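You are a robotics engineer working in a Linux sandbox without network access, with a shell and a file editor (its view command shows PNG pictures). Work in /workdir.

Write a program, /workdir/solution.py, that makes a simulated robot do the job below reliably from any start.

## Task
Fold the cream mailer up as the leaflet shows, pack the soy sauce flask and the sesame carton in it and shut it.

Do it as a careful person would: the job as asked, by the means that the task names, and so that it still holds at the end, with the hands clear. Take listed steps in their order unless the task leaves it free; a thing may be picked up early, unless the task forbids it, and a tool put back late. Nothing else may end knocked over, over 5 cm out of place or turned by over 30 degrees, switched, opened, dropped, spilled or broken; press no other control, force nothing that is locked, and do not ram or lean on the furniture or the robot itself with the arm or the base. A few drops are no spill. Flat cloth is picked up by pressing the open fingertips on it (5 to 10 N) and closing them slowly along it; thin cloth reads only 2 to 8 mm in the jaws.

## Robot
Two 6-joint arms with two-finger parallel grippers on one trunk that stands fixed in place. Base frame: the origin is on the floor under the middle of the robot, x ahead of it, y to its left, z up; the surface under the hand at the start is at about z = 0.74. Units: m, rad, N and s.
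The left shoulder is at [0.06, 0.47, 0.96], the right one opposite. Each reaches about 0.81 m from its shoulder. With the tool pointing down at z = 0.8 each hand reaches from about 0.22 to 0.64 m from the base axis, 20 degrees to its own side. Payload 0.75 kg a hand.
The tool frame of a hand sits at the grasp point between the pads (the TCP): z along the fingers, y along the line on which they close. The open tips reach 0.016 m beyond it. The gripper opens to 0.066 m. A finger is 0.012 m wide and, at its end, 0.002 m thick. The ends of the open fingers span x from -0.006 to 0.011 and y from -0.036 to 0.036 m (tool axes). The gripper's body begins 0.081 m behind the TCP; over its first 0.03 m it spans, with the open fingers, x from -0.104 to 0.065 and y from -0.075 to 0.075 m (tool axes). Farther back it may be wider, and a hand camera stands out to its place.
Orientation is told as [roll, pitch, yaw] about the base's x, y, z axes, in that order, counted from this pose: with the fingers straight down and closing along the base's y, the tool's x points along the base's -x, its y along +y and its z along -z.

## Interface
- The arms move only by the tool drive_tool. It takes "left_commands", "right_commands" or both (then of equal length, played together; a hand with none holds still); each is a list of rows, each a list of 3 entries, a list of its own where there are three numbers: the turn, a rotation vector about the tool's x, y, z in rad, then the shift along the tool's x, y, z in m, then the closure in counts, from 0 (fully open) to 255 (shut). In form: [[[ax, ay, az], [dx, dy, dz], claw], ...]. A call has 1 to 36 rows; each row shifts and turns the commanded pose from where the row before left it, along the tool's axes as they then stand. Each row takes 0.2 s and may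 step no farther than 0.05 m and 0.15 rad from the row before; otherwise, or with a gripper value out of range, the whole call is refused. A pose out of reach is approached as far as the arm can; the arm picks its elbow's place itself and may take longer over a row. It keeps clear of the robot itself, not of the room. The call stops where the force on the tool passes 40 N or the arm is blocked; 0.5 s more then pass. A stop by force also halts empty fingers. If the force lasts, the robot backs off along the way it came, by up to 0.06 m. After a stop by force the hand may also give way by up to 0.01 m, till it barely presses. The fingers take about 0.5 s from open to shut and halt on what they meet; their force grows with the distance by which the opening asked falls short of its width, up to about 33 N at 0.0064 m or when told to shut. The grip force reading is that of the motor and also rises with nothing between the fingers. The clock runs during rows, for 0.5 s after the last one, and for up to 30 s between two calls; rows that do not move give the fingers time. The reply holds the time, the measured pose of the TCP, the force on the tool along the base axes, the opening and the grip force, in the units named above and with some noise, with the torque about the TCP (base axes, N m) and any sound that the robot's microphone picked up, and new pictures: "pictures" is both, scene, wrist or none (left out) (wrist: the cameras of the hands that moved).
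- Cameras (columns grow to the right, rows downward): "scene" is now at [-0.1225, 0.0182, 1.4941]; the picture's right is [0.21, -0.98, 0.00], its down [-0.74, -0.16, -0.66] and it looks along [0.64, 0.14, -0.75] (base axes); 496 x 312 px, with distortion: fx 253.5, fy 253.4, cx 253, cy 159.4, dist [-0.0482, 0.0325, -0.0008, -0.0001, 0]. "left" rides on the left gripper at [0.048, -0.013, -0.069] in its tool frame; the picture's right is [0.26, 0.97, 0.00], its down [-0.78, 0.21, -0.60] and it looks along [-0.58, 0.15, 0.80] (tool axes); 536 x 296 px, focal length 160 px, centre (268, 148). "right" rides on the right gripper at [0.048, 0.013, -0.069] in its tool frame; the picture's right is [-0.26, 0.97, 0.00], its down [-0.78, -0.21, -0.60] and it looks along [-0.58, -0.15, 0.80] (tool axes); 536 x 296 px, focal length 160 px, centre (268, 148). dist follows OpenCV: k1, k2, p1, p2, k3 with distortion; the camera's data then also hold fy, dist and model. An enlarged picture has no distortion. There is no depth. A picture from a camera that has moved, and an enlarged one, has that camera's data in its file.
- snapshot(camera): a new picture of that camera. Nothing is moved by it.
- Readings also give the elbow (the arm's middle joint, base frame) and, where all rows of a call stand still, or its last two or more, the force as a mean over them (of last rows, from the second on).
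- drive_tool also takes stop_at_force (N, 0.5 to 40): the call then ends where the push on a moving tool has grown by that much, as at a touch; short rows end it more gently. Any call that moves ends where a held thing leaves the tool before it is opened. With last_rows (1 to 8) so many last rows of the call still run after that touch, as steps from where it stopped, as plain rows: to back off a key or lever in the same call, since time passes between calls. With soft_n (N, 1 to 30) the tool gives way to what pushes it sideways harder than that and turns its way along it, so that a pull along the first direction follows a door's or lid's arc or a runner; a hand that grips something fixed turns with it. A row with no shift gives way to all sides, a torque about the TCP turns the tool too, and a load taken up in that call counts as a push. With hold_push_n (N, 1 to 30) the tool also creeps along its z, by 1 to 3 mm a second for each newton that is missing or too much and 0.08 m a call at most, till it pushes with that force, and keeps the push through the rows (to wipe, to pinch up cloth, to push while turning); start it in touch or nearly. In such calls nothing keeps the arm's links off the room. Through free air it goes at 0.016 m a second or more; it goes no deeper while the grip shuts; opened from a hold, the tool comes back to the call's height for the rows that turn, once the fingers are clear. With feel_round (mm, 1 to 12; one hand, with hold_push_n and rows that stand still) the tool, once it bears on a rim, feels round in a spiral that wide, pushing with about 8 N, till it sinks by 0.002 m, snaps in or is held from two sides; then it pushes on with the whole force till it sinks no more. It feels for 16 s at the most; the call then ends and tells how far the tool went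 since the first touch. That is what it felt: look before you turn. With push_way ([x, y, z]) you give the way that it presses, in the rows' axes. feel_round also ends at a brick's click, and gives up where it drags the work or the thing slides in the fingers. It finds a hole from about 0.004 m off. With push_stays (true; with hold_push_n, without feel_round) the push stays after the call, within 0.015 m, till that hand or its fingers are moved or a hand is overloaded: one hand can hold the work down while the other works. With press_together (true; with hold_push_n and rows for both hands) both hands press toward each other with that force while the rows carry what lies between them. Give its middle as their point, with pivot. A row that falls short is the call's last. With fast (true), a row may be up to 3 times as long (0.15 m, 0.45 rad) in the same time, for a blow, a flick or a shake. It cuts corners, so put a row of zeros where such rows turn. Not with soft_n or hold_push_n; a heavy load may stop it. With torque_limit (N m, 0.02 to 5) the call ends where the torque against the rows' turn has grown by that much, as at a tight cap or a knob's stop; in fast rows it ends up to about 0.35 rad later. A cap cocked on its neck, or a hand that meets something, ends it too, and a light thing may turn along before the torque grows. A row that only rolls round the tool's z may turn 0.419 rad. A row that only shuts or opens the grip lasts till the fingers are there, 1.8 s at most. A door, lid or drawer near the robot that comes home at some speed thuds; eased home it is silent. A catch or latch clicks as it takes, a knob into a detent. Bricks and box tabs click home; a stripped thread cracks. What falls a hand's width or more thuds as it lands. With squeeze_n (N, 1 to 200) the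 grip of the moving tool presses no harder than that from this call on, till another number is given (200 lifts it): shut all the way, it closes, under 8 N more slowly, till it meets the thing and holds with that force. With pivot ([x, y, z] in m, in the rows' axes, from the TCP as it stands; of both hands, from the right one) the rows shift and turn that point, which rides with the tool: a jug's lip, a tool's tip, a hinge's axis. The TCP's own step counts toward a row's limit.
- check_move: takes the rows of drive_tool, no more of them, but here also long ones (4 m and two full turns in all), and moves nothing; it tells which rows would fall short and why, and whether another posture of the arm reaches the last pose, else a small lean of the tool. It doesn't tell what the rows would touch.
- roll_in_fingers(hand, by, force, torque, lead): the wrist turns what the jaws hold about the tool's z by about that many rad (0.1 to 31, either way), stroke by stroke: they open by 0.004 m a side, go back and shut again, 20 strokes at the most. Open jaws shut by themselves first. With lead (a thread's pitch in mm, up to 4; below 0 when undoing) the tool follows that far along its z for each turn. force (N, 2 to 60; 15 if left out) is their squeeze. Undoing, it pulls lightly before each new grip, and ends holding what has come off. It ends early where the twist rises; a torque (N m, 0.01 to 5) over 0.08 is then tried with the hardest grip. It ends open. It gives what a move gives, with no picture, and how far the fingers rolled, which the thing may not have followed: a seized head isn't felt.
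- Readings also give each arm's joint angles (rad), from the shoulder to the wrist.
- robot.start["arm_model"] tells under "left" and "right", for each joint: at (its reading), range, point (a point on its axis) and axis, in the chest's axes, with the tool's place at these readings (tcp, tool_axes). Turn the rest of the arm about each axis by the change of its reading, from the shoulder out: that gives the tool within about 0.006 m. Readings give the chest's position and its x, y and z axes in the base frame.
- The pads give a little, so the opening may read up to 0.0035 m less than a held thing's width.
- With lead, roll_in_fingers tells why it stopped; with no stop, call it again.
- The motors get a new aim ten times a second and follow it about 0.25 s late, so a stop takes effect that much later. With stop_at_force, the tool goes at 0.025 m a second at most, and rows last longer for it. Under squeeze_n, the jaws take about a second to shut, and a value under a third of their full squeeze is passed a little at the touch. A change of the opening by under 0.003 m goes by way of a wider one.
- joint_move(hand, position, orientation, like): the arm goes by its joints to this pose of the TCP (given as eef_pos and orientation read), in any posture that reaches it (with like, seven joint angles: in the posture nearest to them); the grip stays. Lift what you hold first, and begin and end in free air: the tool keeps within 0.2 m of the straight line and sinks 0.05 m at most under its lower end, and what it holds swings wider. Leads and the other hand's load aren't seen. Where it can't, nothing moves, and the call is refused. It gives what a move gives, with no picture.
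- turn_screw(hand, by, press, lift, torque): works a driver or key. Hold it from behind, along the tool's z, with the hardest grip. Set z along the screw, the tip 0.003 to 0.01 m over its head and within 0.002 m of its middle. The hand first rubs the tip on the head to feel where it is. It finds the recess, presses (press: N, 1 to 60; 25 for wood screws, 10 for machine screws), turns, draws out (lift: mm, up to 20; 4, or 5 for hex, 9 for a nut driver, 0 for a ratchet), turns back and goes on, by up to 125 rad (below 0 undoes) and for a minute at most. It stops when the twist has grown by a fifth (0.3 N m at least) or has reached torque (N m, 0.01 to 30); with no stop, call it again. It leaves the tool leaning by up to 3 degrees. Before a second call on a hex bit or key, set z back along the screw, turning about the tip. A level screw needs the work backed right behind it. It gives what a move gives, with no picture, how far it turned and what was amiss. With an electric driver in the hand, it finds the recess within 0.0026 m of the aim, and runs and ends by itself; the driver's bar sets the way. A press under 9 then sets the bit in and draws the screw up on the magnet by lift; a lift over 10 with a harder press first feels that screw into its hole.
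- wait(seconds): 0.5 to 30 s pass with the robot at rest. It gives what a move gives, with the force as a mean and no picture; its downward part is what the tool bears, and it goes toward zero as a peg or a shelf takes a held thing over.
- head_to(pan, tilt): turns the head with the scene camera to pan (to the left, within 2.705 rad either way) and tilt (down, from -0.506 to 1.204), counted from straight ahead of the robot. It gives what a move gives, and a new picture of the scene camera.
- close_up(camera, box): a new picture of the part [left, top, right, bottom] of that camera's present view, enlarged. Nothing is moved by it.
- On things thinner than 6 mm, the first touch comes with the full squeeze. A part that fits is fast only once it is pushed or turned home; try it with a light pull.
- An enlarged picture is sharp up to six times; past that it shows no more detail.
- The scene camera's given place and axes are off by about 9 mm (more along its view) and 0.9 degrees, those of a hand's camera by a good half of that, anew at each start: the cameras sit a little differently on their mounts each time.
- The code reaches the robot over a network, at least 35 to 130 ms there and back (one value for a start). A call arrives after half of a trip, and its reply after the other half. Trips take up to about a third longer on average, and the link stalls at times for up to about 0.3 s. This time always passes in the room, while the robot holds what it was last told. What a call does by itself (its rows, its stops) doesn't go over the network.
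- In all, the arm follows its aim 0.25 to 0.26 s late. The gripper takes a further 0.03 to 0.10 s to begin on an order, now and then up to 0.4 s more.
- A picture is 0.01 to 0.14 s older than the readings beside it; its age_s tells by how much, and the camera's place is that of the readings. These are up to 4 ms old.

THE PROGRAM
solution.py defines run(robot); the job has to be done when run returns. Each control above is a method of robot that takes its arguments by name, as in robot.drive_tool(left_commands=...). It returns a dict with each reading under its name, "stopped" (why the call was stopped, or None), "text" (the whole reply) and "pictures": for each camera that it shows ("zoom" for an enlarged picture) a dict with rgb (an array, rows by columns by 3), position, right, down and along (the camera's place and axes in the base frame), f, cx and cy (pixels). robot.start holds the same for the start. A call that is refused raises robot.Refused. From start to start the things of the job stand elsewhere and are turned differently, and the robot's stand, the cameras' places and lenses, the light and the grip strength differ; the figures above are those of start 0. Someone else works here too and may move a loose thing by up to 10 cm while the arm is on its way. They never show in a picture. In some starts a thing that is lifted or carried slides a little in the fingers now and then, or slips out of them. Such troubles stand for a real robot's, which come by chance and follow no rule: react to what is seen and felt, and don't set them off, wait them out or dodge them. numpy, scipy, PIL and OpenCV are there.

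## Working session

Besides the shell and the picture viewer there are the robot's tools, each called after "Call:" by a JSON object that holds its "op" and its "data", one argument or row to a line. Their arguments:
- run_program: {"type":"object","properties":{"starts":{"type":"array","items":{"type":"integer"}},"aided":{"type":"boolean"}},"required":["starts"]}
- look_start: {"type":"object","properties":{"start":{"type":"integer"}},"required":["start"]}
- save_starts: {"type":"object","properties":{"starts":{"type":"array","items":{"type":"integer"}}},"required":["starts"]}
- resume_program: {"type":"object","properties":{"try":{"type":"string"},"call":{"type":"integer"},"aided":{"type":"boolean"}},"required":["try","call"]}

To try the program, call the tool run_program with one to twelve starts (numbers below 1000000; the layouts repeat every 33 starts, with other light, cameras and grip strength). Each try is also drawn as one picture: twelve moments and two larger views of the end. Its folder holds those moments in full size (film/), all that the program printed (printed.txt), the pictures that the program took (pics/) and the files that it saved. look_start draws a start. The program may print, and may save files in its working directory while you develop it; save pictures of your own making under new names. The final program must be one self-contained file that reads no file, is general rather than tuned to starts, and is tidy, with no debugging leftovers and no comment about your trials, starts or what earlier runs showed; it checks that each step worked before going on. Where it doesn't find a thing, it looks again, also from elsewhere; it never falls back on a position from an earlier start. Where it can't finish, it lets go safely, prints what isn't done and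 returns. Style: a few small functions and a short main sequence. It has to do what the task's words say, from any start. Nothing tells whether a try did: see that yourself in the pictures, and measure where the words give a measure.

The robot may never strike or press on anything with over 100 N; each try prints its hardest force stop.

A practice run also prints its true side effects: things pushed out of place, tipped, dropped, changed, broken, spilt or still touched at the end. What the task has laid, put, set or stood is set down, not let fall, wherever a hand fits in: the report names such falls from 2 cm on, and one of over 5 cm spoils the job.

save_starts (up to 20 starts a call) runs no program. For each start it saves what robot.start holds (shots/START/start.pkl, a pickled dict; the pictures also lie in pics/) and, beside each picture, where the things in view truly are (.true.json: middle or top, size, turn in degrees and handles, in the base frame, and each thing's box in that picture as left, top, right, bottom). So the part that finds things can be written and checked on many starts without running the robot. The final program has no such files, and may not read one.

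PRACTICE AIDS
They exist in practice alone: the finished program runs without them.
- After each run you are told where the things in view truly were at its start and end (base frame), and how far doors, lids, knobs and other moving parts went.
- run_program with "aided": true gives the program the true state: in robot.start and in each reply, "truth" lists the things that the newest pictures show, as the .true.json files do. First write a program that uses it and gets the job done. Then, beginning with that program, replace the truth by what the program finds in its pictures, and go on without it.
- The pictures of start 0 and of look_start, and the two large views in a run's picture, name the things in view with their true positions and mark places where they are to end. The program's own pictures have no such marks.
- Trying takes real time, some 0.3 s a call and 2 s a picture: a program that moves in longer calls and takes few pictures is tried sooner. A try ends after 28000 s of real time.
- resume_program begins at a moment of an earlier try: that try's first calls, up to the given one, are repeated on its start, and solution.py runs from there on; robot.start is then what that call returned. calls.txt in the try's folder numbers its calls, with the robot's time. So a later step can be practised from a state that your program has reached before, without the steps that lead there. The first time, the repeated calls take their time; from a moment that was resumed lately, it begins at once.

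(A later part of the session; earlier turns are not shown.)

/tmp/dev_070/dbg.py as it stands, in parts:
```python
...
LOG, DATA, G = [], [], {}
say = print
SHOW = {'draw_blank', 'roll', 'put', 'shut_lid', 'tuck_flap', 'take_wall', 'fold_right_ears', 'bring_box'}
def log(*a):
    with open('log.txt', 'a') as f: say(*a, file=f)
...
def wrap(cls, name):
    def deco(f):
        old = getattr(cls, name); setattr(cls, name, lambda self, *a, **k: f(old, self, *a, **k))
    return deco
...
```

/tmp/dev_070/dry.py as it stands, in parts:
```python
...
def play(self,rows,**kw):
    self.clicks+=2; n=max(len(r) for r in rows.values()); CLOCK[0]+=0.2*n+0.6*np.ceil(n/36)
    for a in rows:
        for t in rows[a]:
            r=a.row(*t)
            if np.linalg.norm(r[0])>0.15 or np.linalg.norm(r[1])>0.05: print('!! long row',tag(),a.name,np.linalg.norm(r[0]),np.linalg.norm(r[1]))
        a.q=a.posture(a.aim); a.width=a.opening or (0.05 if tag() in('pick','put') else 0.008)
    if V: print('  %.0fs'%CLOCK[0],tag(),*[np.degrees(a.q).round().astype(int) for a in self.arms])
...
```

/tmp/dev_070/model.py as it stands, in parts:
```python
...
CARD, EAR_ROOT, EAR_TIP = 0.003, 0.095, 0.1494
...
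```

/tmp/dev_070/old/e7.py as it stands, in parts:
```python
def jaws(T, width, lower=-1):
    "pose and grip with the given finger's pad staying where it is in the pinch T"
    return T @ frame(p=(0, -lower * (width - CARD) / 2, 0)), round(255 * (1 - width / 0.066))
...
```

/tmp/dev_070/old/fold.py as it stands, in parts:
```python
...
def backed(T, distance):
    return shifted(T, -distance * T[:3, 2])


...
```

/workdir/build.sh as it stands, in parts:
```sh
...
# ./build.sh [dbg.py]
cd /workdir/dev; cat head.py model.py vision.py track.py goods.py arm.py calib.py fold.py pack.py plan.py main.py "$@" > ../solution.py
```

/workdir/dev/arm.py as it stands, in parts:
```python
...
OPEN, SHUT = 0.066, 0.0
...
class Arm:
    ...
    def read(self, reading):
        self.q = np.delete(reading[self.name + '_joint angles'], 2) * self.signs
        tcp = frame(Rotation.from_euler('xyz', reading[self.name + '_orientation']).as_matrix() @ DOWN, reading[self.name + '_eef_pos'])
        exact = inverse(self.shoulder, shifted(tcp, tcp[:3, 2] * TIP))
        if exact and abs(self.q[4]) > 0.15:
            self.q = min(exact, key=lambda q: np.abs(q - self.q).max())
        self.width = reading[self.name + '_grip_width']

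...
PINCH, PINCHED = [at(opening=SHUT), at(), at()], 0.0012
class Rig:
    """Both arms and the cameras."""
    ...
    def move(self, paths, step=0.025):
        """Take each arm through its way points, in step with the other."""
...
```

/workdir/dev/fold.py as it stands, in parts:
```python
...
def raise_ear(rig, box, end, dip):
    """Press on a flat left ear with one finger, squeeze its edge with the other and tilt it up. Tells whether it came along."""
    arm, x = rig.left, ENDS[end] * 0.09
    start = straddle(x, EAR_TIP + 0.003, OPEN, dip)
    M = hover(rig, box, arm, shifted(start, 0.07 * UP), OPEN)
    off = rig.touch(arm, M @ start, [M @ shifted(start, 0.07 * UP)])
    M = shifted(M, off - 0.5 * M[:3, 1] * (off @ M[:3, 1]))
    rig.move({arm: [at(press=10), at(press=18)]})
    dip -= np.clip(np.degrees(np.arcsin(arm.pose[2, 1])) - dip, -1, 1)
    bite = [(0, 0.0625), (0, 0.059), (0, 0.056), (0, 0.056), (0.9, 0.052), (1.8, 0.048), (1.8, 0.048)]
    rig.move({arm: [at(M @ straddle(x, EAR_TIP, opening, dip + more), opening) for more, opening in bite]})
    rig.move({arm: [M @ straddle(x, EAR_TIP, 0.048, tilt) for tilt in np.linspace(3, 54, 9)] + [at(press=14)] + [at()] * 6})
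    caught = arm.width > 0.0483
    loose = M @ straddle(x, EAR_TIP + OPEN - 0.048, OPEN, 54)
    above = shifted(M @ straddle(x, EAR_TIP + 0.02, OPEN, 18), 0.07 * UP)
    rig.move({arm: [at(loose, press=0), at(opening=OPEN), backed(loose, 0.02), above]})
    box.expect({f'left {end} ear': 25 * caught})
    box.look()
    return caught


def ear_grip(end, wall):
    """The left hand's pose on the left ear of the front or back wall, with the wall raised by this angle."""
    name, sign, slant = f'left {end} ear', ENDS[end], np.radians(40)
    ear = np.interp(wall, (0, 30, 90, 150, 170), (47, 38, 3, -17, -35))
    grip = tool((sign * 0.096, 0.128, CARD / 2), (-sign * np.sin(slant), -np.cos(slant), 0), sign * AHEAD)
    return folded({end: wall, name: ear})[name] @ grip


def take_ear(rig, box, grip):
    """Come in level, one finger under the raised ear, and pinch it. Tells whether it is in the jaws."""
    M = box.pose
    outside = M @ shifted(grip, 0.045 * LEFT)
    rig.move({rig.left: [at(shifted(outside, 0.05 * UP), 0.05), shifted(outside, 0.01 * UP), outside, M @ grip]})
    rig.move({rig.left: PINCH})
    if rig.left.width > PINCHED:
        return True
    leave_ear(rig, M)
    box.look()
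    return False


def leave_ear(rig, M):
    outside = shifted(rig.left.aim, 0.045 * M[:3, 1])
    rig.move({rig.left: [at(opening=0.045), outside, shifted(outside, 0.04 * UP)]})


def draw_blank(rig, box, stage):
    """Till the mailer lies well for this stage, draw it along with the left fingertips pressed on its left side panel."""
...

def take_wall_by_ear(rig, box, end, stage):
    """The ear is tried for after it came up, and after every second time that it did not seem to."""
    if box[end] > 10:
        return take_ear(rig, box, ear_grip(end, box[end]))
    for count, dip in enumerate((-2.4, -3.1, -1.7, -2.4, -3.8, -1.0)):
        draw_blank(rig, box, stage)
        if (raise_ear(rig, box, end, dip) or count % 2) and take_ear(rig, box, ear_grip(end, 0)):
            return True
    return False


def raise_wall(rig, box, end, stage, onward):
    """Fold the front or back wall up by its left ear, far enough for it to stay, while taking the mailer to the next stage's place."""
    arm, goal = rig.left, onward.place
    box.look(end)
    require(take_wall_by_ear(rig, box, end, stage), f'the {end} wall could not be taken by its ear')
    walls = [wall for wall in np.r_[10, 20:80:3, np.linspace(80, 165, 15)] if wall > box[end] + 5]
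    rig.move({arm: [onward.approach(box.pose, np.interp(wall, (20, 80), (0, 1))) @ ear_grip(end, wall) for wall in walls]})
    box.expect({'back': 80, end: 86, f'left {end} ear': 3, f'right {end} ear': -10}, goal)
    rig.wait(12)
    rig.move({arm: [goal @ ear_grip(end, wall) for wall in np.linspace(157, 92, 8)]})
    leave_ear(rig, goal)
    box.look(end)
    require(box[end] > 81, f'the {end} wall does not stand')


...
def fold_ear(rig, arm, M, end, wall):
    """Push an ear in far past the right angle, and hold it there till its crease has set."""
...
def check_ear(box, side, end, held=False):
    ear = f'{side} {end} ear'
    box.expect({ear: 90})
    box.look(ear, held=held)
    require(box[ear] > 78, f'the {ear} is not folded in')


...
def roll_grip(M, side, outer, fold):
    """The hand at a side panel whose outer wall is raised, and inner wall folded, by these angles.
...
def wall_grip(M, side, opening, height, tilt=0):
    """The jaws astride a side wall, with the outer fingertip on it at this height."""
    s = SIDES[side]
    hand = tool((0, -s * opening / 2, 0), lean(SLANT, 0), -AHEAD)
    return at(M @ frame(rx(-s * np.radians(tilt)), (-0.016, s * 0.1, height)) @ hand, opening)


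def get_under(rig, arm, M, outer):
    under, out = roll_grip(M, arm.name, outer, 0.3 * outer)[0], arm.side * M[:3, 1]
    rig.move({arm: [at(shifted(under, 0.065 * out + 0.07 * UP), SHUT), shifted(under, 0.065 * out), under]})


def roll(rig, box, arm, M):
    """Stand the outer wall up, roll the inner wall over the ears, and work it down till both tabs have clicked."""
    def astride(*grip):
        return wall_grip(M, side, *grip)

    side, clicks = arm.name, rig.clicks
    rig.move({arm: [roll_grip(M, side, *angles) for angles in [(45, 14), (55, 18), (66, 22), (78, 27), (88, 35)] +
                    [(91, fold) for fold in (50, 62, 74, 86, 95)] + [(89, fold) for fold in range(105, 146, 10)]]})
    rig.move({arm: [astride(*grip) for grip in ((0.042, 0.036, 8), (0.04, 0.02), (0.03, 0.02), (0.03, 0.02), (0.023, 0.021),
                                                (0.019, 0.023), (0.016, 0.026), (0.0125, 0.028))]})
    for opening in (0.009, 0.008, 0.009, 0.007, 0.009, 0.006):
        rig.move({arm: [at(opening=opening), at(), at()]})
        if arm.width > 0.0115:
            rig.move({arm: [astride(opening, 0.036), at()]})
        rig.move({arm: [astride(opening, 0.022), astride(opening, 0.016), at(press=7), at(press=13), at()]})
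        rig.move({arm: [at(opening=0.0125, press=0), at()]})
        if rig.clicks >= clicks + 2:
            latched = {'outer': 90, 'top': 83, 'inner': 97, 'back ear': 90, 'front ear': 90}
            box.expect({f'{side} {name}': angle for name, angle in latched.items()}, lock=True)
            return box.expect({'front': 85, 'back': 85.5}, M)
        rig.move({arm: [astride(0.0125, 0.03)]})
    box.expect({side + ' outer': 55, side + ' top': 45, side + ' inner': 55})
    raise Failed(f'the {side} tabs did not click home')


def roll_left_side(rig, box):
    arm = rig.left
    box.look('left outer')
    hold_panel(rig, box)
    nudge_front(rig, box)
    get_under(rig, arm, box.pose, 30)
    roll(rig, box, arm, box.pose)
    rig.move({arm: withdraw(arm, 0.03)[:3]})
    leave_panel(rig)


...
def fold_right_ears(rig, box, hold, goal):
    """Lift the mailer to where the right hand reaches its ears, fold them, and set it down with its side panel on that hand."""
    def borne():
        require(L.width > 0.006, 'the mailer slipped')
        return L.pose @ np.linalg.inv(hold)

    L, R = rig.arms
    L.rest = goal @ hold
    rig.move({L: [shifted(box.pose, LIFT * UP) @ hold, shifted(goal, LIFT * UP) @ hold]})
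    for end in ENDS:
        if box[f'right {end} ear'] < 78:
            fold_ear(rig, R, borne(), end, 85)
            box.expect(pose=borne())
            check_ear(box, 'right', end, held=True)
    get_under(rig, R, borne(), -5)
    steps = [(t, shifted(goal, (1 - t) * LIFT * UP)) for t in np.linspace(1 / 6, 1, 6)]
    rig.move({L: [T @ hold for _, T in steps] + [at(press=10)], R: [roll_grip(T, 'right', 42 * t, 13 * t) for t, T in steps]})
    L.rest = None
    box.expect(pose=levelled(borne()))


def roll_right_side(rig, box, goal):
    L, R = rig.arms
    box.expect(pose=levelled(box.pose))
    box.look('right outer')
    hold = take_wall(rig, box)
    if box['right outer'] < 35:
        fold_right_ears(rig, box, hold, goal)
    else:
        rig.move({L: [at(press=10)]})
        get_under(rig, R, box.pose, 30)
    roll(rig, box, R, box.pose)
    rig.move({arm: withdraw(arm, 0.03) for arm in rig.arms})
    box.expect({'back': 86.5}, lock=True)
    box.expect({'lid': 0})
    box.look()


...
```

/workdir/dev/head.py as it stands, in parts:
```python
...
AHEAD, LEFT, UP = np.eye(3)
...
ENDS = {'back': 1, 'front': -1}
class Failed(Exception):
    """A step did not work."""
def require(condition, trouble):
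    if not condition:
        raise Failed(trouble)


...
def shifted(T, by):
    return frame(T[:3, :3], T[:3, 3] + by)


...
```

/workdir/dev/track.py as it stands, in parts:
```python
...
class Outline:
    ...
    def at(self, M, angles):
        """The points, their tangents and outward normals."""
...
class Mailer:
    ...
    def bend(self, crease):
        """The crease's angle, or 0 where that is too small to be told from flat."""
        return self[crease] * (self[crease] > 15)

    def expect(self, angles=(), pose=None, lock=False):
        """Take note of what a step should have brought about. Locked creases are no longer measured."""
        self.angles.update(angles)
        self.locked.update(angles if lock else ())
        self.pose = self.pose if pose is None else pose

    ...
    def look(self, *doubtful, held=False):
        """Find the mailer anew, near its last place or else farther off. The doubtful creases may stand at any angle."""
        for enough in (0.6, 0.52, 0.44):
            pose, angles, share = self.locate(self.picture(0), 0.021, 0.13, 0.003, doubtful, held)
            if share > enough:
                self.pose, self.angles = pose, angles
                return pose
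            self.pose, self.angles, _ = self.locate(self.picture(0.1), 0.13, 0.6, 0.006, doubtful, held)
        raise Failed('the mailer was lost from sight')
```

```bash
cd /workdir; export OMP_NUM_THREADS=1; cp -r dev /tmp/dev_072
python3 - <<'E'
def sub(f,old,new):
    s=open('dev/'+f).read(); assert s.count(old)==1,(f,old); open('dev/'+f,'w').write(s.replace(old,new))
def subdef(f,first,nxt,new):
    s=open('dev/'+f).read(); a=s.index(first); b=s.index(nxt); open('dev/'+f,'w').write(s[:a]+new+s[b:])
sub('fold.py','''    arm, x = rig.left, ENDS[end] * 0.09
''','''    arm, ear, x = rig.left, f'left {end} ear', ENDS[end] * 0.09
''')
sub('fold.py','''    box.expect({f'left {end} ear': 25 * caught})
    box.look()
    return caught
''','''    box.expect({ear: 25 * caught})
    box.look(ear)
    return caught or box.bend(ear) > 0
''')
subdef('fold.py','def take_ear','def leave_ear','''def take_ear(rig, box, end):
    """Come in from the left, a finger on either side of the raised ear's tip, and pinch it. Tells whether it is in the jaws."""
    M, wall = box.pose, box.bend(end)
    grip, tip = ear_grip(end, wall), (EAR_TIP - EAR_ROOT) * np.sin(np.radians(box[f'left {end} ear']))
    outside = M @ shifted(grip, (0, 0.045, 0 if wall else max(tip - 0.02, 0.003)))
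    rig.move({rig.left: [at(shifted(outside, 0.05 * UP), 0.05), shifted(outside, 0.01 * UP), outside, M @ shifted(grip, 0.003 * UP)]})
    rig.move({rig.left: [at(M @ grip, SHUT), at(), at()]})
    if rig.left.width > PINCHED:
        return True
    leave_ear(rig, M)
    return False


''')
subdef('fold.py','def take_wall_by_ear','def raise_wall','''def take_wall_by_ear(rig, box, end, stage):
    """Unless the wall or its left ear is already up, that ear is raised first. Tells whether it is in the jaws."""
    ear = f'left {end} ear'
    for dip in (-2.4, -3.1, -1.7, -2.4, -3.8, -1.0):
        box.look(ear, end, ear)
        if not box.bend(end):
            draw_blank(rig, box, stage)
        if (box.bend(end) or box.bend(ear) or raise_ear(rig, box, end, dip)) and take_ear(rig, box, end):
            return True
    return False


''')
sub('fold.py','''    box.look(end)
    require(take_wall_by_ear''','''    require(take_wall_by_ear''')
subdef('fold.py','def get_under','def roll_left_side','''def get_under(rig, arm, M, outer):
    under, out = roll_grip(M, arm.name, outer, 0.3 * outer)[0], arm.side * M[:3, 1]
    rig.move({arm: [at(shifted(under, 0.065 * out + 0.07 * UP), SHUT), shifted(under, 0.065 * out), under]})


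def latch(rig, arm, M):
    """Squeeze the rolled inner wall against the outer one and work it down. Tells whether both tabs clicked."""
    def astride(*grip):
        return wall_grip(M, arm.name, *grip)

    clicks = rig.clicks
    rig.move({arm: [astride(*grip) for grip in ((0.042, 0.036, 8), (0.04, 0.02), (0.03, 0.02), (0.03, 0.02), (0.023, 0.021),
                                                (0.019, 0.023), (0.016, 0.026), (0.0125, 0.028))]})
    for opening in (0.009, 0.008, 0.009, 0.007, 0.009, 0.006):
        rig.move({arm: [at(opening=opening), at(), at()]})
        if arm.width > 0.0115:
            rig.move({arm: [astride(opening, 0.036), at()]})
        rig.move({arm: [astride(opening, 0.022), astride(opening, 0.016), at(press=7), at(press=13), at()]})
        thickness = arm.width
        rig.move({arm: [at(opening=0.0125, press=0), at()]})
        if rig.clicks >= clicks + 2:
            return True
        rig.move({arm: [astride(0.0125, 0.03)]})
    require(0.007 < thickness < 0.0115, f'the {arm.name} wall is not doubled')
    return False


def stands(box, side):
    """Whether a side wall is upright, as only a rolled one stays."""
    return box[side + ' outer'] > 80


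def roll(rig, box, arm):
    """Stand the outer wall up, roll the inner wall over the ears and latch it.

    A wall that has stood by itself is only worked down once more: its tabs may be home already."""
    M, side, stood = box.pose, arm.name, stands(box, arm.name)
    if stood:
        rig.move({arm: [at(backed(wall_grip(M, side, 0.042, 0.036)[0], 0.075), 0.042)]})
    else:
        rig.move({arm: [roll_grip(M, side, *angles) for angles in [(45, 14), (55, 18), (66, 22), (78, 27), (88, 35)] +
                        [(91, fold) for fold in (50, 62, 74, 86, 95)] + [(89, fold) for fold in range(105, 146, 10)]]})
        box.expect({side + ' outer': 55, side + ' top': 45, side + ' inner': 55})
    require(latch(rig, arm, M) or stood, f'the {side} tabs were not heard to click')
    latched = {'outer': 90, 'top': 83, 'inner': 97, 'back ear': 90, 'front ear': 90}
    box.expect({f'{side} {name}': angle for name, angle in latched.items()}, lock=True)
    box.expect({'front': 85, 'back': 85.5})


''')
sub('fold.py','''    get_under(rig, arm, box.pose, 30)
    roll(rig, box, arm, box.pose)
''','''    if not stands(box, 'left'):
        get_under(rig, arm, box.pose, 30)
    roll(rig, box, arm)
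''')
sub('fold.py','''    for end in ENDS:
        if box[f'right {end} ear'] < 78:
            fold_ear(rig, R, borne(), end, 85)
            box.expect(pose=borne())
            check_ear(box, 'right', end, held=True)
''','''    box.expect(pose=borne())
    box.look(held=True)
    for end in ENDS:
        fold_ear(rig, R, borne(), end, 85)
        box.expect(pose=borne())
        check_ear(box, 'right', end, held=True)
''')
sub('fold.py','''        get_under(rig, R, box.pose, 30)
    roll(rig, box, R, box.pose)
''','''        if not stands(box, 'right'):
            get_under(rig, R, box.pose, 30)
    roll(rig, box, R)
''')
sub('track.py','''        for enough in (0.6, 0.52, 0.44):
''','''        known = self.pose, self.angles
        for enough in (0.6, 0.52, 0.44):
''')
sub('track.py','''        raise Failed('the mailer was lost from sight')''','''        self.pose, self.angles = known
        raise Failed('the mailer is not seen where and as it should be')''')
sub('dbg.py',"'roll', 'put'","'roll', 'latch', 'put'")
E
sed -n '/^def roll_right_side/,/^def bring_box/p' dev/fold.py
cat > dev/e5.py <<'E'

def once(key):
    if key in G: return False
    G[key] = 1; log('@@ inject', key); return True
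def mode(): return G.setdefault('mode', int(abs(G['rig'].robot.start['left_eef_pos'][0]) * 1e4) % 4)
_re = raise_ear
def raise_ear(rig, box, end, dip):
    r = _re(rig, box, end, dip)
    if r and once('bite again ' + end):
        if mode() % 2 == (end == 'back'): _re(rig, box, end, dip)
        raise Failed('injected')
    return r
_latch = latch
def latch(rig, arm, M):
    if once('deaf ' + arm.name):
        note = Rig.note
        def deaf(self, reply):
            c = self.clicks; note(self, reply); self.clicks = c; return reply
        Rig.note = deaf
        try: return _latch(rig, arm, M)
        finally: Rig.note = note
    return _latch(rig, arm, M)
@wrap(Rig, 'move')
def _(old, self, paths, *a):
    old(self, paths, *a)
    if sys._getframe(2).f_code.co_name == 'fold_right_ears' and once('slip'):
        w = self.left.width
        old(self, {self.left: [at(opening=w + (0.0002, 0.0005, 0.0008, 0.0011)[mode()]), at(), at(), at(opening=SHUT), at()]})
E
./build.sh; python3 dev/dry.py 0 13 2>&1 | cut -c1-250; ./build.sh dbg.py e5.py
```

```text
def roll_right_side(rig, box, goal):
    L, R = rig.arms
    box.expect(pose=levelled(box.pose))
    box.look('right outer')
    hold = take_wall(rig, box)
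    if box['right outer'] < 35:
        fold_right_ears(rig, box, hold, goal)
    else:
        rig.move({L: [at(press=10)]})
        if not stands(box, 'right'):
            get_under(rig, R, box.pose, 30)
    roll(rig, box, R)
    rig.move({arm: withdraw(arm, 0.03) for arm in rig.arms})
    box.expect({'back': 86.5}, lock=True)
    box.expect({'lid': 0})
    box.look()


def bring_box(rig, box, stage):
== 0  430,180,-14 e0.32 c26  390,180,-13 e0.21 c22  355,115,13 e0.19 c44  366,148,32 e0.17 c10raise_wall: the back wall could not be taken by its ear
raise_wall: the back wall could not be taken by its ear
raise_wall: the back wall could not be taken by its ear
raise_wall: the back wall could not be taken by its ear
raise_wall: the back wall could not be taken by its ear
Not done: folding the mailer, packing the flask, packing the carton, shutting the mailer (the back wall could not be taken by its ear).
 least [(np.float64(0.18), 'draw_blank'), (np.float64(0.18), 'raise_ear'), (np.float64(0.32), 'try_move')]  time 489
== 13  430,180,-14 e0.32 c78  390,180,-13 e0.21 c73  355,115,13 e0.19 c80  332,249,-4 e0.16 c-7raise_wall: the back wall could not be taken by its ear
raise_wall: the back wall could not be taken by its ear
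raise_wall: the back wall could not be taken by its ear
raise_wall: the back wall could not be taken by its ear
raise_wall: the back wall could not be taken by its ear
Not done: folding the mailer, packing the flask, packing the carton, shutting the mailer (the back wall could not be taken by its ear).
 least [(np.float64(0.32), 'try_move'), (np.float64(0.36), 'raise_ear'), (np.float64(0.44), 'draw_blank')]  time 487
```

```bash
cd /workdir; export OMP_NUM_THREADS=1; sed -i 's/a.width=a.opening or (/a.width=(a.opening and a.opening+0.0005) or (/' dev/dry.py; ./build.sh; python3 dev/dry.py 0 13 2>&1 | cut -c1-250; ./build.sh dbg.py e5.py
```

```text
== 0  430,180,-14 e0.32 c26  390,180,-13 e0.21 c22  355,115,13 e0.19 c44  366,148,32 e0.17 c10  grip tilt 0 e0.55  grip tilt 0 e0.64 least [(np.float64(0.13), 'put'), (np.float64(0.18), 'draw_blank'), (np.float64(0.18), 'raise_ear')]  time 401
== 13  430,180,-14 e0.32 c78  390,180,-13 e0.21 c73  355,115,13 e0.19 c80  332,249,-4 e0.16 c-7  grip tilt 0 e0.66  grip tilt 0 e0.53 least [(np.float64(0.13), 'put'), (np.float64(0.16), 'take_ear'), (np.float64(0.2), 'roll')]  time 403
```

Call:
{"op": "run_program", "data": {
  "starts": [330,331,341,18],
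  "aided": true
}}

```text
start 330: the program ran to its end; ended at 979 s after 544 calls; force stops 4, the hardest at 58 N; side effects: none; picture: runs/073_start330/film.png
truly, at the start (base frame, m): cream mailer middle [0.381, 0.134, 0.741], turned -63.0 degrees; soy sauce flask middle [0.408, -0.181, 0.759], turned -7.0 degrees; cream mailer inside top [0.385, 0.136, 0.743], turned -63.0 degrees; sesame carton middle [0.494, -0.194, 0.758], turned -14.0 degrees; yellow board middle [0.449, -0.191, 0.744], turned -10.0 degrees; cream mailer front wall middle [0.299, 0.092, 0.741], turned to 0.0 degrees (shut 90.0, open 0.0); cream mailer right inner wall middle [0.474, -0.049, 0.741], turned to 0.0 degrees (shut 90.0, open 0.0); cream mailer right front ear middle [0.355, -0.015, 0.741], turned to -0.0 degrees (shut 90.0, open 0.0); cream mailer left front ear middle [0.245, 0.201, 0.741], turned to -0.0 degrees (shut 90.0, open 0.0); cream mailer left outer wall middle [0.322, 0.252, 0.741], turned to -0.0 degrees (shut 90.0, open 0.0); cream mailer back wall middle [0.464, 0.176, 0.741], turned to -0.0 degrees (shut 90.0, open 0.0); cream mailer right wall top middle [0.458, -0.016, 0.741], turned to 0.0 degrees (shut 90.0, open 0.0); cream mailer right outer wall middle [0.441, 0.016, 0.741], turned to -0.0 degrees (shut 90.0, open 0.0); cream mailer left wall top middle [0.305, 0.285, 0.741], turned to 0.0 degrees (shut 90.0, open 0.0); cream mailer left back ear middle [0.408, 0.284, 0.741], turned to 0.0 degrees (shut 90.0, open 0.0); cream mailer right back ear middle [0.517, 0.067, 0.741], turned to 0.0 degrees (shut 90.0, open 0.0)
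truly, at the end (base frame, m): cream mailer middle [0.347, 0.116, 0.741], turned -70.0 degrees; soy sauce flask middle [0.351, 0.121, 0.754], turned -161.0 degrees; cream mailer inside top [0.351, 0.117, 0.743], turned -70.0 degrees; sesame carton middle [0.354, 0.119, 0.775], turned 20.0 degrees; cream mailer left wall top middle [0.315, 0.205, 0.809], turned to 77.4 degrees (shut 90.0, open 0.0); cream mailer left outer wall middle [0.314, 0.208, 0.775], turned to 89.7 degrees (shut 90.0, open 0.0); cream mailer left inner wall middle [0.317, 0.202, 0.777], turned to 101.8 degrees (shut 90.0, open 0.0); cream mailer left lid wing middle [0.321, 0.193, 0.782], turned to 101.2 degrees (shut 90.0, open 0.0); cream mailer left front ear middle [0.281, 0.193, 0.776], turned to 89.5 degrees (shut 90.0, open 0.0); cream mailer lid middle [0.348, 0.116, 0.806], turned to 91.2 degrees (shut 90.0, open 0.0); cream mailer back wall middle [0.402, 0.135, 0.775], turned to 91.1 degrees (shut 90.0, open 0.0); yellow board middle [0.449, -0.191, 0.744], turned -10.0 degrees; cream mailer tuck flap middle [0.294, 0.097, 0.774], turned to 88.3 degrees (shut 90.0, open 0.0); cream mailer front wall middle [0.289, 0.095, 0.775], turned to 84.2 degrees (shut 90.0, open 0.0)
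truly, parts that move: cream mailer front wall turns from 90 (shut) to 0 (open) degrees: 0 at the start, -0.2 to 143.5 on the way, 84.2 at the end; cream mailer right inner wall turns from 90 (shut) to 0 (open) degrees: 0 at the start, -0.1 to 109.4 on the way, 91 at the end; cream mailer right front ear turns from 90 (shut) to 0 (open) degrees: -0 at the start, -16 to 142.8 on the way, 89.5 at the end; cream mailer left front ear turns from 90 (shut) to 0 (open) degrees: -0 at the start, -15.8 to 159.5 on the way, 89.5 at the end; cream mailer left outer wall turns from 90 (shut) to 0 (open) degrees: -0 at the start, -0 to 90.3 on the way, 89.7 at the end; cream mailer back wall turns from 90 (shut) to 0 (open) degrees: -0 at the start, -0.1 to 143.8 on the way, 91.1 at the end; cream mailer right wall top turns from 90 (shut) to 0 (open) degrees: 0 at the start, -0.6 to 89.4 on the way, 88.4 at the end; cream mailer right outer wall turns from 90 (shut) to 0 (open) degrees: -0 at the start, -0.4 to 90.4 on the way, 89.6 at the end
10 raise_wall: injected
16 raise_wall: injected
32 roll_left_side: the left tabs were not heard to click
38 roll_left_side: a move was stopped: stopped in row 4 (left hand): the force on the tool passed its limit at 58
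44 roll_left_side: a move was stopped: stopped in row 4 (left hand): the force on the tool passed its limit at 52
52 roll_right_side: the mailer slipped
61 roll_right_side: the right tabs were not heard to click
66 roll_right_side: a move was stopped: stopped in row 6 (right hand): the force on the tool passed its limit at 
71 roll_right_side: a move was stopped: stopped in row 6 (right hand): the force on the tool passed its limit at

start 331: the program ran to its end; ended at 801 s after 447 calls; force stops 0; side effects: none; picture: runs/073_start331/film.png
truly, at the start (base frame, m): cream mailer middle [0.362, 0.128, 0.741], turned -90.0 degrees; soy sauce flask middle [0.405, -0.341, 0.759], turned 124.0 degrees; cream mailer inside top [0.366, 0.128, 0.743], turned -90.0 degrees; sesame carton middle [0.357, -0.268, 0.758], turned 117.0 degrees; cream mailer right inner wall middle [0.36, -0.077, 0.741], turned to 0.0 degrees (shut 90.0, open 0.0); yellow board middle [0.384, -0.303, 0.744], turned 121.0 degrees; cream mailer front wall middle [0.269, 0.129, 0.741], turned to 0.0 degrees (shut 90.0, open 0.0); cream mailer right wall top middle [0.36, -0.041, 0.741], turned to 0.0 degrees (shut 90.0, open 0.0); cream mailer right outer wall middle [0.36, -0.004, 0.741], turned to -0.0 degrees (shut 90.0, open 0.0); cream mailer back wall middle [0.454, 0.127, 0.741], turned to -0.0 degrees (shut 90.0, open 0.0); cream mailer right front ear middle [0.269, 0.008, 0.741], turned to -0.0 degrees (shut 90.0, open 0.0); cream mailer right back ear middle [0.452, 0.006, 0.741], turned to 0.0 degrees (shut 90.0, open 0.0); cream mailer left outer wall middle [0.363, 0.26, 0.741], turned to -0.0 degrees (shut 90.0, open 0.0); cream mailer left front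 ear middle [0.271, 0.25, 0.741], turned to -0.0 degrees (shut 90.0, open 0.0); cream mailer left back ear middle [0.454, 0.249, 0.741], turned to 0.0 degrees (shut 90.0, open 0.0); cream mailer left wall top middle [0.363, 0.297, 0.741], turned to 0.0 degrees (shut 90.0, open 0.0)
truly, at the end (base frame, m): cream mailer middle [0.343, 0.123, 0.741], turned -75.0 degrees; soy sauce flask middle [0.345, 0.126, 0.754], turned 13.0 degrees; cream mailer inside top [0.347, 0.124, 0.743], turned -75.0 degrees; sesame carton middle [0.349, 0.123, 0.775], turned 14.0 degrees; cream mailer left wall top middle [0.318, 0.215, 0.809], turned to 85.8 degrees (shut 90.0, open 0.0); yellow board middle [0.384, -0.303, 0.744], turned 121.0 degrees; cream mailer left outer wall middle [0.318, 0.219, 0.775], turned to 89.6 degrees (shut 90.0, open 0.0); cream mailer left inner wall middle [0.319, 0.212, 0.776], turned to 93.6 degrees (shut 90.0, open 0.0); cream mailer left lid wing middle [0.323, 0.203, 0.782], turned to 101.2 degrees (shut 90.0, open 0.0); cream mailer left front ear middle [0.284, 0.206, 0.776], turned to 89.5 degrees (shut 90.0, open 0.0); cream mailer lid middle [0.343, 0.123, 0.806], turned to 91.2 degrees (shut 90.0, open 0.0); cream mailer back wall middle [0.4, 0.139, 0.775], turned to 91.1 degrees (shut 90.0, open 0.0); cream mailer tuck flap middle [0.289, 0.109, 0.774], turned to 88.3 degrees (shut 90.0, open 0.0); cream mailer front wall middle [0.283, 0.107, 0.775], turned to 84.5 degrees (shut 90.0, open 0.0)
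truly, parts that move: cream mailer right inner wall turns from 90 (shut) to 0 (open) degrees: 0 at the start, 0 to 108.6 on the way, 89.1 at the end; cream mailer front wall turns from 90 (shut) to 0 (open) degrees: 0 at the start, -0.3 to 146.7 on the way, 84.5 at the end; cream mailer right wall top turns from 90 (shut) to 0 (open) degrees: 0 at the start, -0.6 to 91 on the way, 90.3 at the end; cream mailer right outer wall turns from 90 (shut) to 0 (open) degrees: -0 at the start, -0.5 to 90.4 on the way, 89.6 at the end; cream mailer back wall turns from 90 (shut) to 0 (open) degrees: -0 at the start, -0 to 146.2 on the way, 91.1 at the end; cream mailer right front ear turns from 90 (shut) to 0 (open) degrees: -0 at the start, -24.1 to 139.9 on the way, 89.5 at the end; cream mailer right back ear turns from 90 (shut) to 0 (open) degrees: 0 at the start, -23.8 to 148.2 on the way, 89.5 at the end; cream mailer left outer wall turns from 90 (shut) to 0 (open) degrees: -0 at the start, -0 to 90.3 on the way, 89.6 at the end
8 raise_wall: injected
16 raise_wall: injected
32 roll_left_side: the left tabs were not heard to click
40 roll_right_side: the mailer slipped
49 roll_right_side: the right tabs were not heard to click

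start 341: the program ran to its end; ended at 848 s after 471 calls; force stops 1, the hardest at 40 N; side effects: none; picture: runs/073_start341/film.png
truly, at the start (base frame, m): cream mailer middle [0.345, 0.142, 0.741], turned -69.0 degrees; soy sauce flask middle [0.33, -0.306, 0.759], turned 91.0 degrees; cream mailer inside top [0.349, 0.144, 0.743], turned -69.0 degrees; sesame carton middle [0.329, -0.22, 0.758], turned 84.0 degrees; yellow board middle [0.332, -0.264, 0.744], turned 88.0 degrees; cream mailer right inner wall middle [0.418, -0.05, 0.741], turned to 0.0 degrees (shut 90.0, open 0.0); cream mailer right wall top middle [0.405, -0.016, 0.741], turned to 0.0 degrees (shut 90.0, open 0.0); cream mailer front wall middle [0.259, 0.11, 0.741], turned to 0.0 degrees (shut 90.0, open 0.0); cream mailer right outer wall middle [0.392, 0.019, 0.741], turned to -0.0 degrees (shut 90.0, open 0.0); cream mailer right front ear middle [0.303, -0.003, 0.741], turned to -0.0 degrees (shut 90.0, open 0.0); cream mailer back wall middle [0.432, 0.175, 0.741], turned to -0.0 degrees (shut 90.0, open 0.0); cream mailer right back ear middle [0.474, 0.061, 0.741], turned to 0.0 degrees (shut 90.0, open 0.0); cream mailer left outer wall middle [0.299, 0.266, 0.741], turned to -0.0 degrees (shut 90.0, open 0.0); cream mailer left front ear middle [0.217, 0.223, 0.741], turned to -0.0 degrees (shut 90.0, open 0.0); cream mailer left back ear middle [0.388, 0.288, 0.741], turned to 0.0 degrees (shut 90.0, open 0.0); cream mailer left wall top middle [0.286, 0.3, 0.741], turned to 0.0 degrees (shut 90.0, open 0.0)
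truly, at the end (base frame, m): cream mailer middle [0.351, 0.101, 0.741], turned -77.0 degrees; soy sauce flask middle [0.353, 0.095, 0.754], turned 13.0 degrees; cream mailer inside top [0.355, 0.102, 0.743], turned -77.0 degrees; sesame carton middle [0.355, 0.1, 0.775], turned 14.0 degrees; cream mailer left wall top middle [0.329, 0.194, 0.809], turned to 87.8 degrees (shut 90.0, open 0.0); cream mailer left outer wall middle [0.328, 0.197, 0.775], turned to 89.6 degrees (shut 90.0, open 0.0); cream mailer left inner wall middle [0.33, 0.19, 0.776], turned to 91.5 degrees (shut 90.0, open 0.0); cream mailer left front ear middle [0.294, 0.186, 0.776], turned to 89.5 degrees (shut 90.0, open 0.0); cream mailer left lid wing middle [0.333, 0.182, 0.782], turned to 101.2 degrees (shut 90.0, open 0.0); yellow board middle [0.332, -0.264, 0.744], turned 88.0 degrees; cream mailer lid middle [0.351, 0.101, 0.806], turned to 91.2 degrees (shut 90.0, open 0.0); cream mailer back wall middle [0.407, 0.115, 0.775], turned to 91.1 degrees (shut 90.0, open 0.0); cream mailer tuck flap middle [0.296, 0.088, 0.774], turned to 88.3 degrees (shut 90.0, open 0.0); cream mailer front wall middle [0.29, 0.087, 0.775], turned to 84.9 degrees (shut 90.0, open 0.0)
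truly, parts that move: cream mailer right inner wall turns from 90 (shut) to 0 (open) degrees: 0 at the start, 0 to 109.5 on the way, 87.1 at the end; cream mailer right wall top turns from 90 (shut) to 0 (open) degrees: 0 at the start, -0.6 to 94.1 on the way, 92.2 at the end; cream mailer front wall turns from 90 (shut) to 0 (open) degrees: 0 at the start, -0.1 to 147.4 on the way, 84.9 at the end; cream mailer right outer wall turns from 90 (shut) to 0 (open) degrees: -0 at the start, -0.5 to 90.5 on the way, 89.6 at the end; cream mailer right front ear turns from 90 (shut) to 0 (open) degrees: -0 at the start, -26.3 to 144.4 on the way, 89.5 at the end; cream mailer back wall turns from 90 (shut) to 0 (open) degrees: -0 at the start, -0 to 146.9 on the way, 91.1 at the end; cream mailer right back ear turns from 90 (shut) to 0 (open) degrees: 0 at the start, -25.8 to 148.9 on the way, 89.5 at the end; cream mailer left outer wall turns from 90 (shut) to 0 (open) degrees: -0 at the start, -0 to 90.4 on the way, 89.6 at the end
7 raise_wall: injected
15 raise_wall: injected
31 roll_left_side: the left tabs were not heard to click
37 roll_left_side: a move was stopped: stopped in row 4 (left hand): the force on the tool passed its limit at 40
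45 roll_right_side: the mailer slipped
54 roll_right_side: the right tabs were not heard to click

start 18: the program ran to its end; ended at 651 s after 364 calls; force stops 1, the hardest at 40 N; side effects: none; picture: runs/073_start18/film.png
truly, at the start (base frame, m): cream mailer middle [0.337, 0.267, 0.741], turned -102.0 degrees; soy sauce flask middle [0.431, -0.107, 0.759], turned 165.0 degrees; cream mailer inside top [0.341, 0.266, 0.743], turned -102.0 degrees; sesame carton middle [0.347, -0.084, 0.758], turned 158.0 degrees; cream mailer right inner wall middle [0.293, 0.066, 0.741], turned to 0.0 degrees (shut 90.0, open 0.0); cream mailer right wall top middle [0.301, 0.102, 0.741], turned to 0.0 degrees (shut 90.0, open 0.0); yellow board middle [0.39, -0.093, 0.744], turned 162.0 degrees; cream mailer front wall middle [0.247, 0.286, 0.741], turned to 0.0 degrees (shut 90.0, open 0.0); cream mailer left outer wall middle [0.365, 0.396, 0.741], turned to -0.0 degrees (shut 90.0, open 0.0); cream mailer right outer wall middle [0.309, 0.138, 0.741], turned to -0.0 degrees (shut 90.0, open 0.0); cream mailer left front ear middle [0.273, 0.405, 0.741], turned to -0.0 degrees (shut 90.0, open 0.0); cream mailer back wall middle [0.427, 0.247, 0.741], turned to -0.0 degrees (shut 90.0, open 0.0); cream mailer left wall top middle [0.372, 0.432, 0.741], turned to 0.0 degrees (shut 90.0, open 0.0); cream mailer left back ear middle [0.451, 0.366, 0.741], turned to 0.0 degrees (shut 90.0, open 0.0); cream mailer right back ear middle [0.4, 0.129, 0.741], turned to 0.0 degrees (shut 90.0, open 0.0); cream mailer right front ear middle [0.222, 0.168, 0.741], turned to -0.0 degrees (shut 90.0, open 0.0)
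truly, at the end (base frame, m): cream mailer middle [0.318, 0.135, 0.751], turned -78.0 degrees; soy sauce flask middle [0.431, -0.107, 0.759], turned 165.0 degrees; cream mailer inside top [0.322, 0.136, 0.752], turned -78.0 degrees; sesame carton middle [0.347, -0.084, 0.758], turned 158.0 degrees; cream mailer left lid wing middle [0.359, 0.27, 0.864], turned to 0.2 degrees (shut 90.0, open 0.0); cream mailer left wall top middle [0.297, 0.234, 0.809], turned to 86.0 degrees (shut 90.0, open 0.0); cream mailer tuck flap middle [0.389, 0.171, 0.961], turned to -1.2 degrees (shut 90.0, open 0.0); cream mailer left back ear middle [0.332, 0.239, 0.776], turned to 89.5 degrees (shut 90.0, open 0.0); cream mailer left outer wall middle [0.296, 0.234, 0.775], turned to 89.6 degrees (shut 90.0, open 0.0); cream mailer left inner wall middle [0.298, 0.227, 0.776], turned to 93.4 degrees (shut 90.0, open 0.0); cream mailer left front ear middle [0.263, 0.223, 0.776], turned to 89.5 degrees (shut 90.0, open 0.0); cream mailer lid middle [0.383, 0.161, 0.874], turned to -0.4 degrees (shut 90.0, open 0.0); cream mailer back wall middle [0.378, 0.152, 0.784], turned to 85.6 degrees (shut 90.0, open 0.0); cream mailer front wall middle [0.257, 0.125, 0.783], turned to 85.6 degrees (shut 90.0, open 0.0); cream mailer right lid wing middle [0.407, 0.053, 0.885], turned to 0.4 degrees (shut 90.0, open 0.0)
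truly, parts that move: cream mailer right inner wall turns from 90 (shut) to 0 (open) degrees: 0 at the start, 0 to 1.3 on the way, 1.3 at the end; cream mailer right wall top turns from 90 (shut) to 0 (open) degrees: 0 at the start, -0.6 to 1.5 on the way, 1.5 at the end; cream mailer front wall turns from 90 (shut) to 0 (open) degrees: 0 at the start, 0 to 144.7 on the way, 85.6 at the end; cream mailer left outer wall turns from 90 (shut) to 0 (open) degrees: -0 at the start, -0 to 90.2 on the way, 89.6 at the end; cream mailer right outer wall turns from 90 (shut) to 0 (open) degrees: -0 at the start, -0.5 to 5.9 on the way, 0.1 at the end; cream mailer left front ear turns from 90 (shut) to 0 (open) degrees: -0 at the start, -17.8 to 154.7 on the way, 89.5 at the end; cream mailer back wall turns from 90 (shut) to 0 (open) degrees: -0 at the start, -0 to 145.3 on the way, 85.6 at the end; cream mailer left wall top turns from 90 (shut) to 0 (open) degrees: 0 at the start, -0.2 to 98.1 on the way, 86 at the end
8 raise_wall: injected
16 raise_wall: injected
33 roll_left_side: the left tabs were not heard to click
39 roll_left_side: a move was stopped: stopped in row 4 (left hand): the force on the tool passed its limit at 40
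47 roll_right_side: the mailer slipped
60 roll_right_side: the mailer is not seen where and as it should be
67 roll_right_side: the mailer is not seen where and as it should be
74 roll_right_side: the mailer is not seen where and as it should be
87 roll_right_side: the mailer is not seen where and as it should be
88 Not done: folding the mailer, packing the flask, packing the carton, shutting the mailer (the mailer is not se
```

```bash
cd /workdir && ls && ls dev runs | tail -50 && wc -l dev/*.py && cat build.sh
```

```text
build.sh
dev
mont.py
p.sh
pics
runs
shots
solution.py
start0
v.py
063_start34
063_start68
064_start204
065_start1000
065_start1001
065_start1002
065_start1004
065_start1006
065_start1007
065_start1009
065_start1027
066_start204
066_start238
066_start4
067_start204
067_start42
067_start51
067_start7
068_start204
068_start36
068_start42
068_start45
068_start49
068_start7
069_start10
069_start3
069_start5
069_start8
070_start10
070_start3
070_start5
070_start8
071_start19
071_start2
071_start5
071_start6
072_start330
072_start331
072_start334
072_start341
072_start343
072_start344
072_start345
072_start347
072_start348
072_start366
073_start18
073_start330
073_start331
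073_start341
  1205 dev/aided_056.py
    48 dev/an2.py
   290 dev/arm.py
    37 dev/base.py
     3 dev/blob.py
    80 dev/calib.py
   108 dev/dbg.py
    66 dev/dry.py
     8 dev/e1.py
    30 dev/e2.py
    30 dev/e3.py
    25 dev/e4.py
    28 dev/e5.py
    41 dev/fit0.py
   388 dev/fold.py
    62 dev/geo.py
    95 dev/goods.py
   110 dev/head.py
     3 dev/lib.py
    43 dev/main.py
    25 dev/maps.py
    76 dev/model.py
   184 dev/pack.py
    85 dev/plan.py
  1617 dev/sol_062_dbg.py
     5 dev/tools.py
   152 dev/track.py
    59 dev/tv.py
    95 dev/vision.py
    23 dev/w1.py
  5021 total
#!/bin/bash
# ./build.sh [dbg.py]
cd /workdir/dev; cat head.py model.py vision.py track.py goods.py arm.py calib.py fold.py pack.py plan.py main.py "$@" > ../solution.py
```

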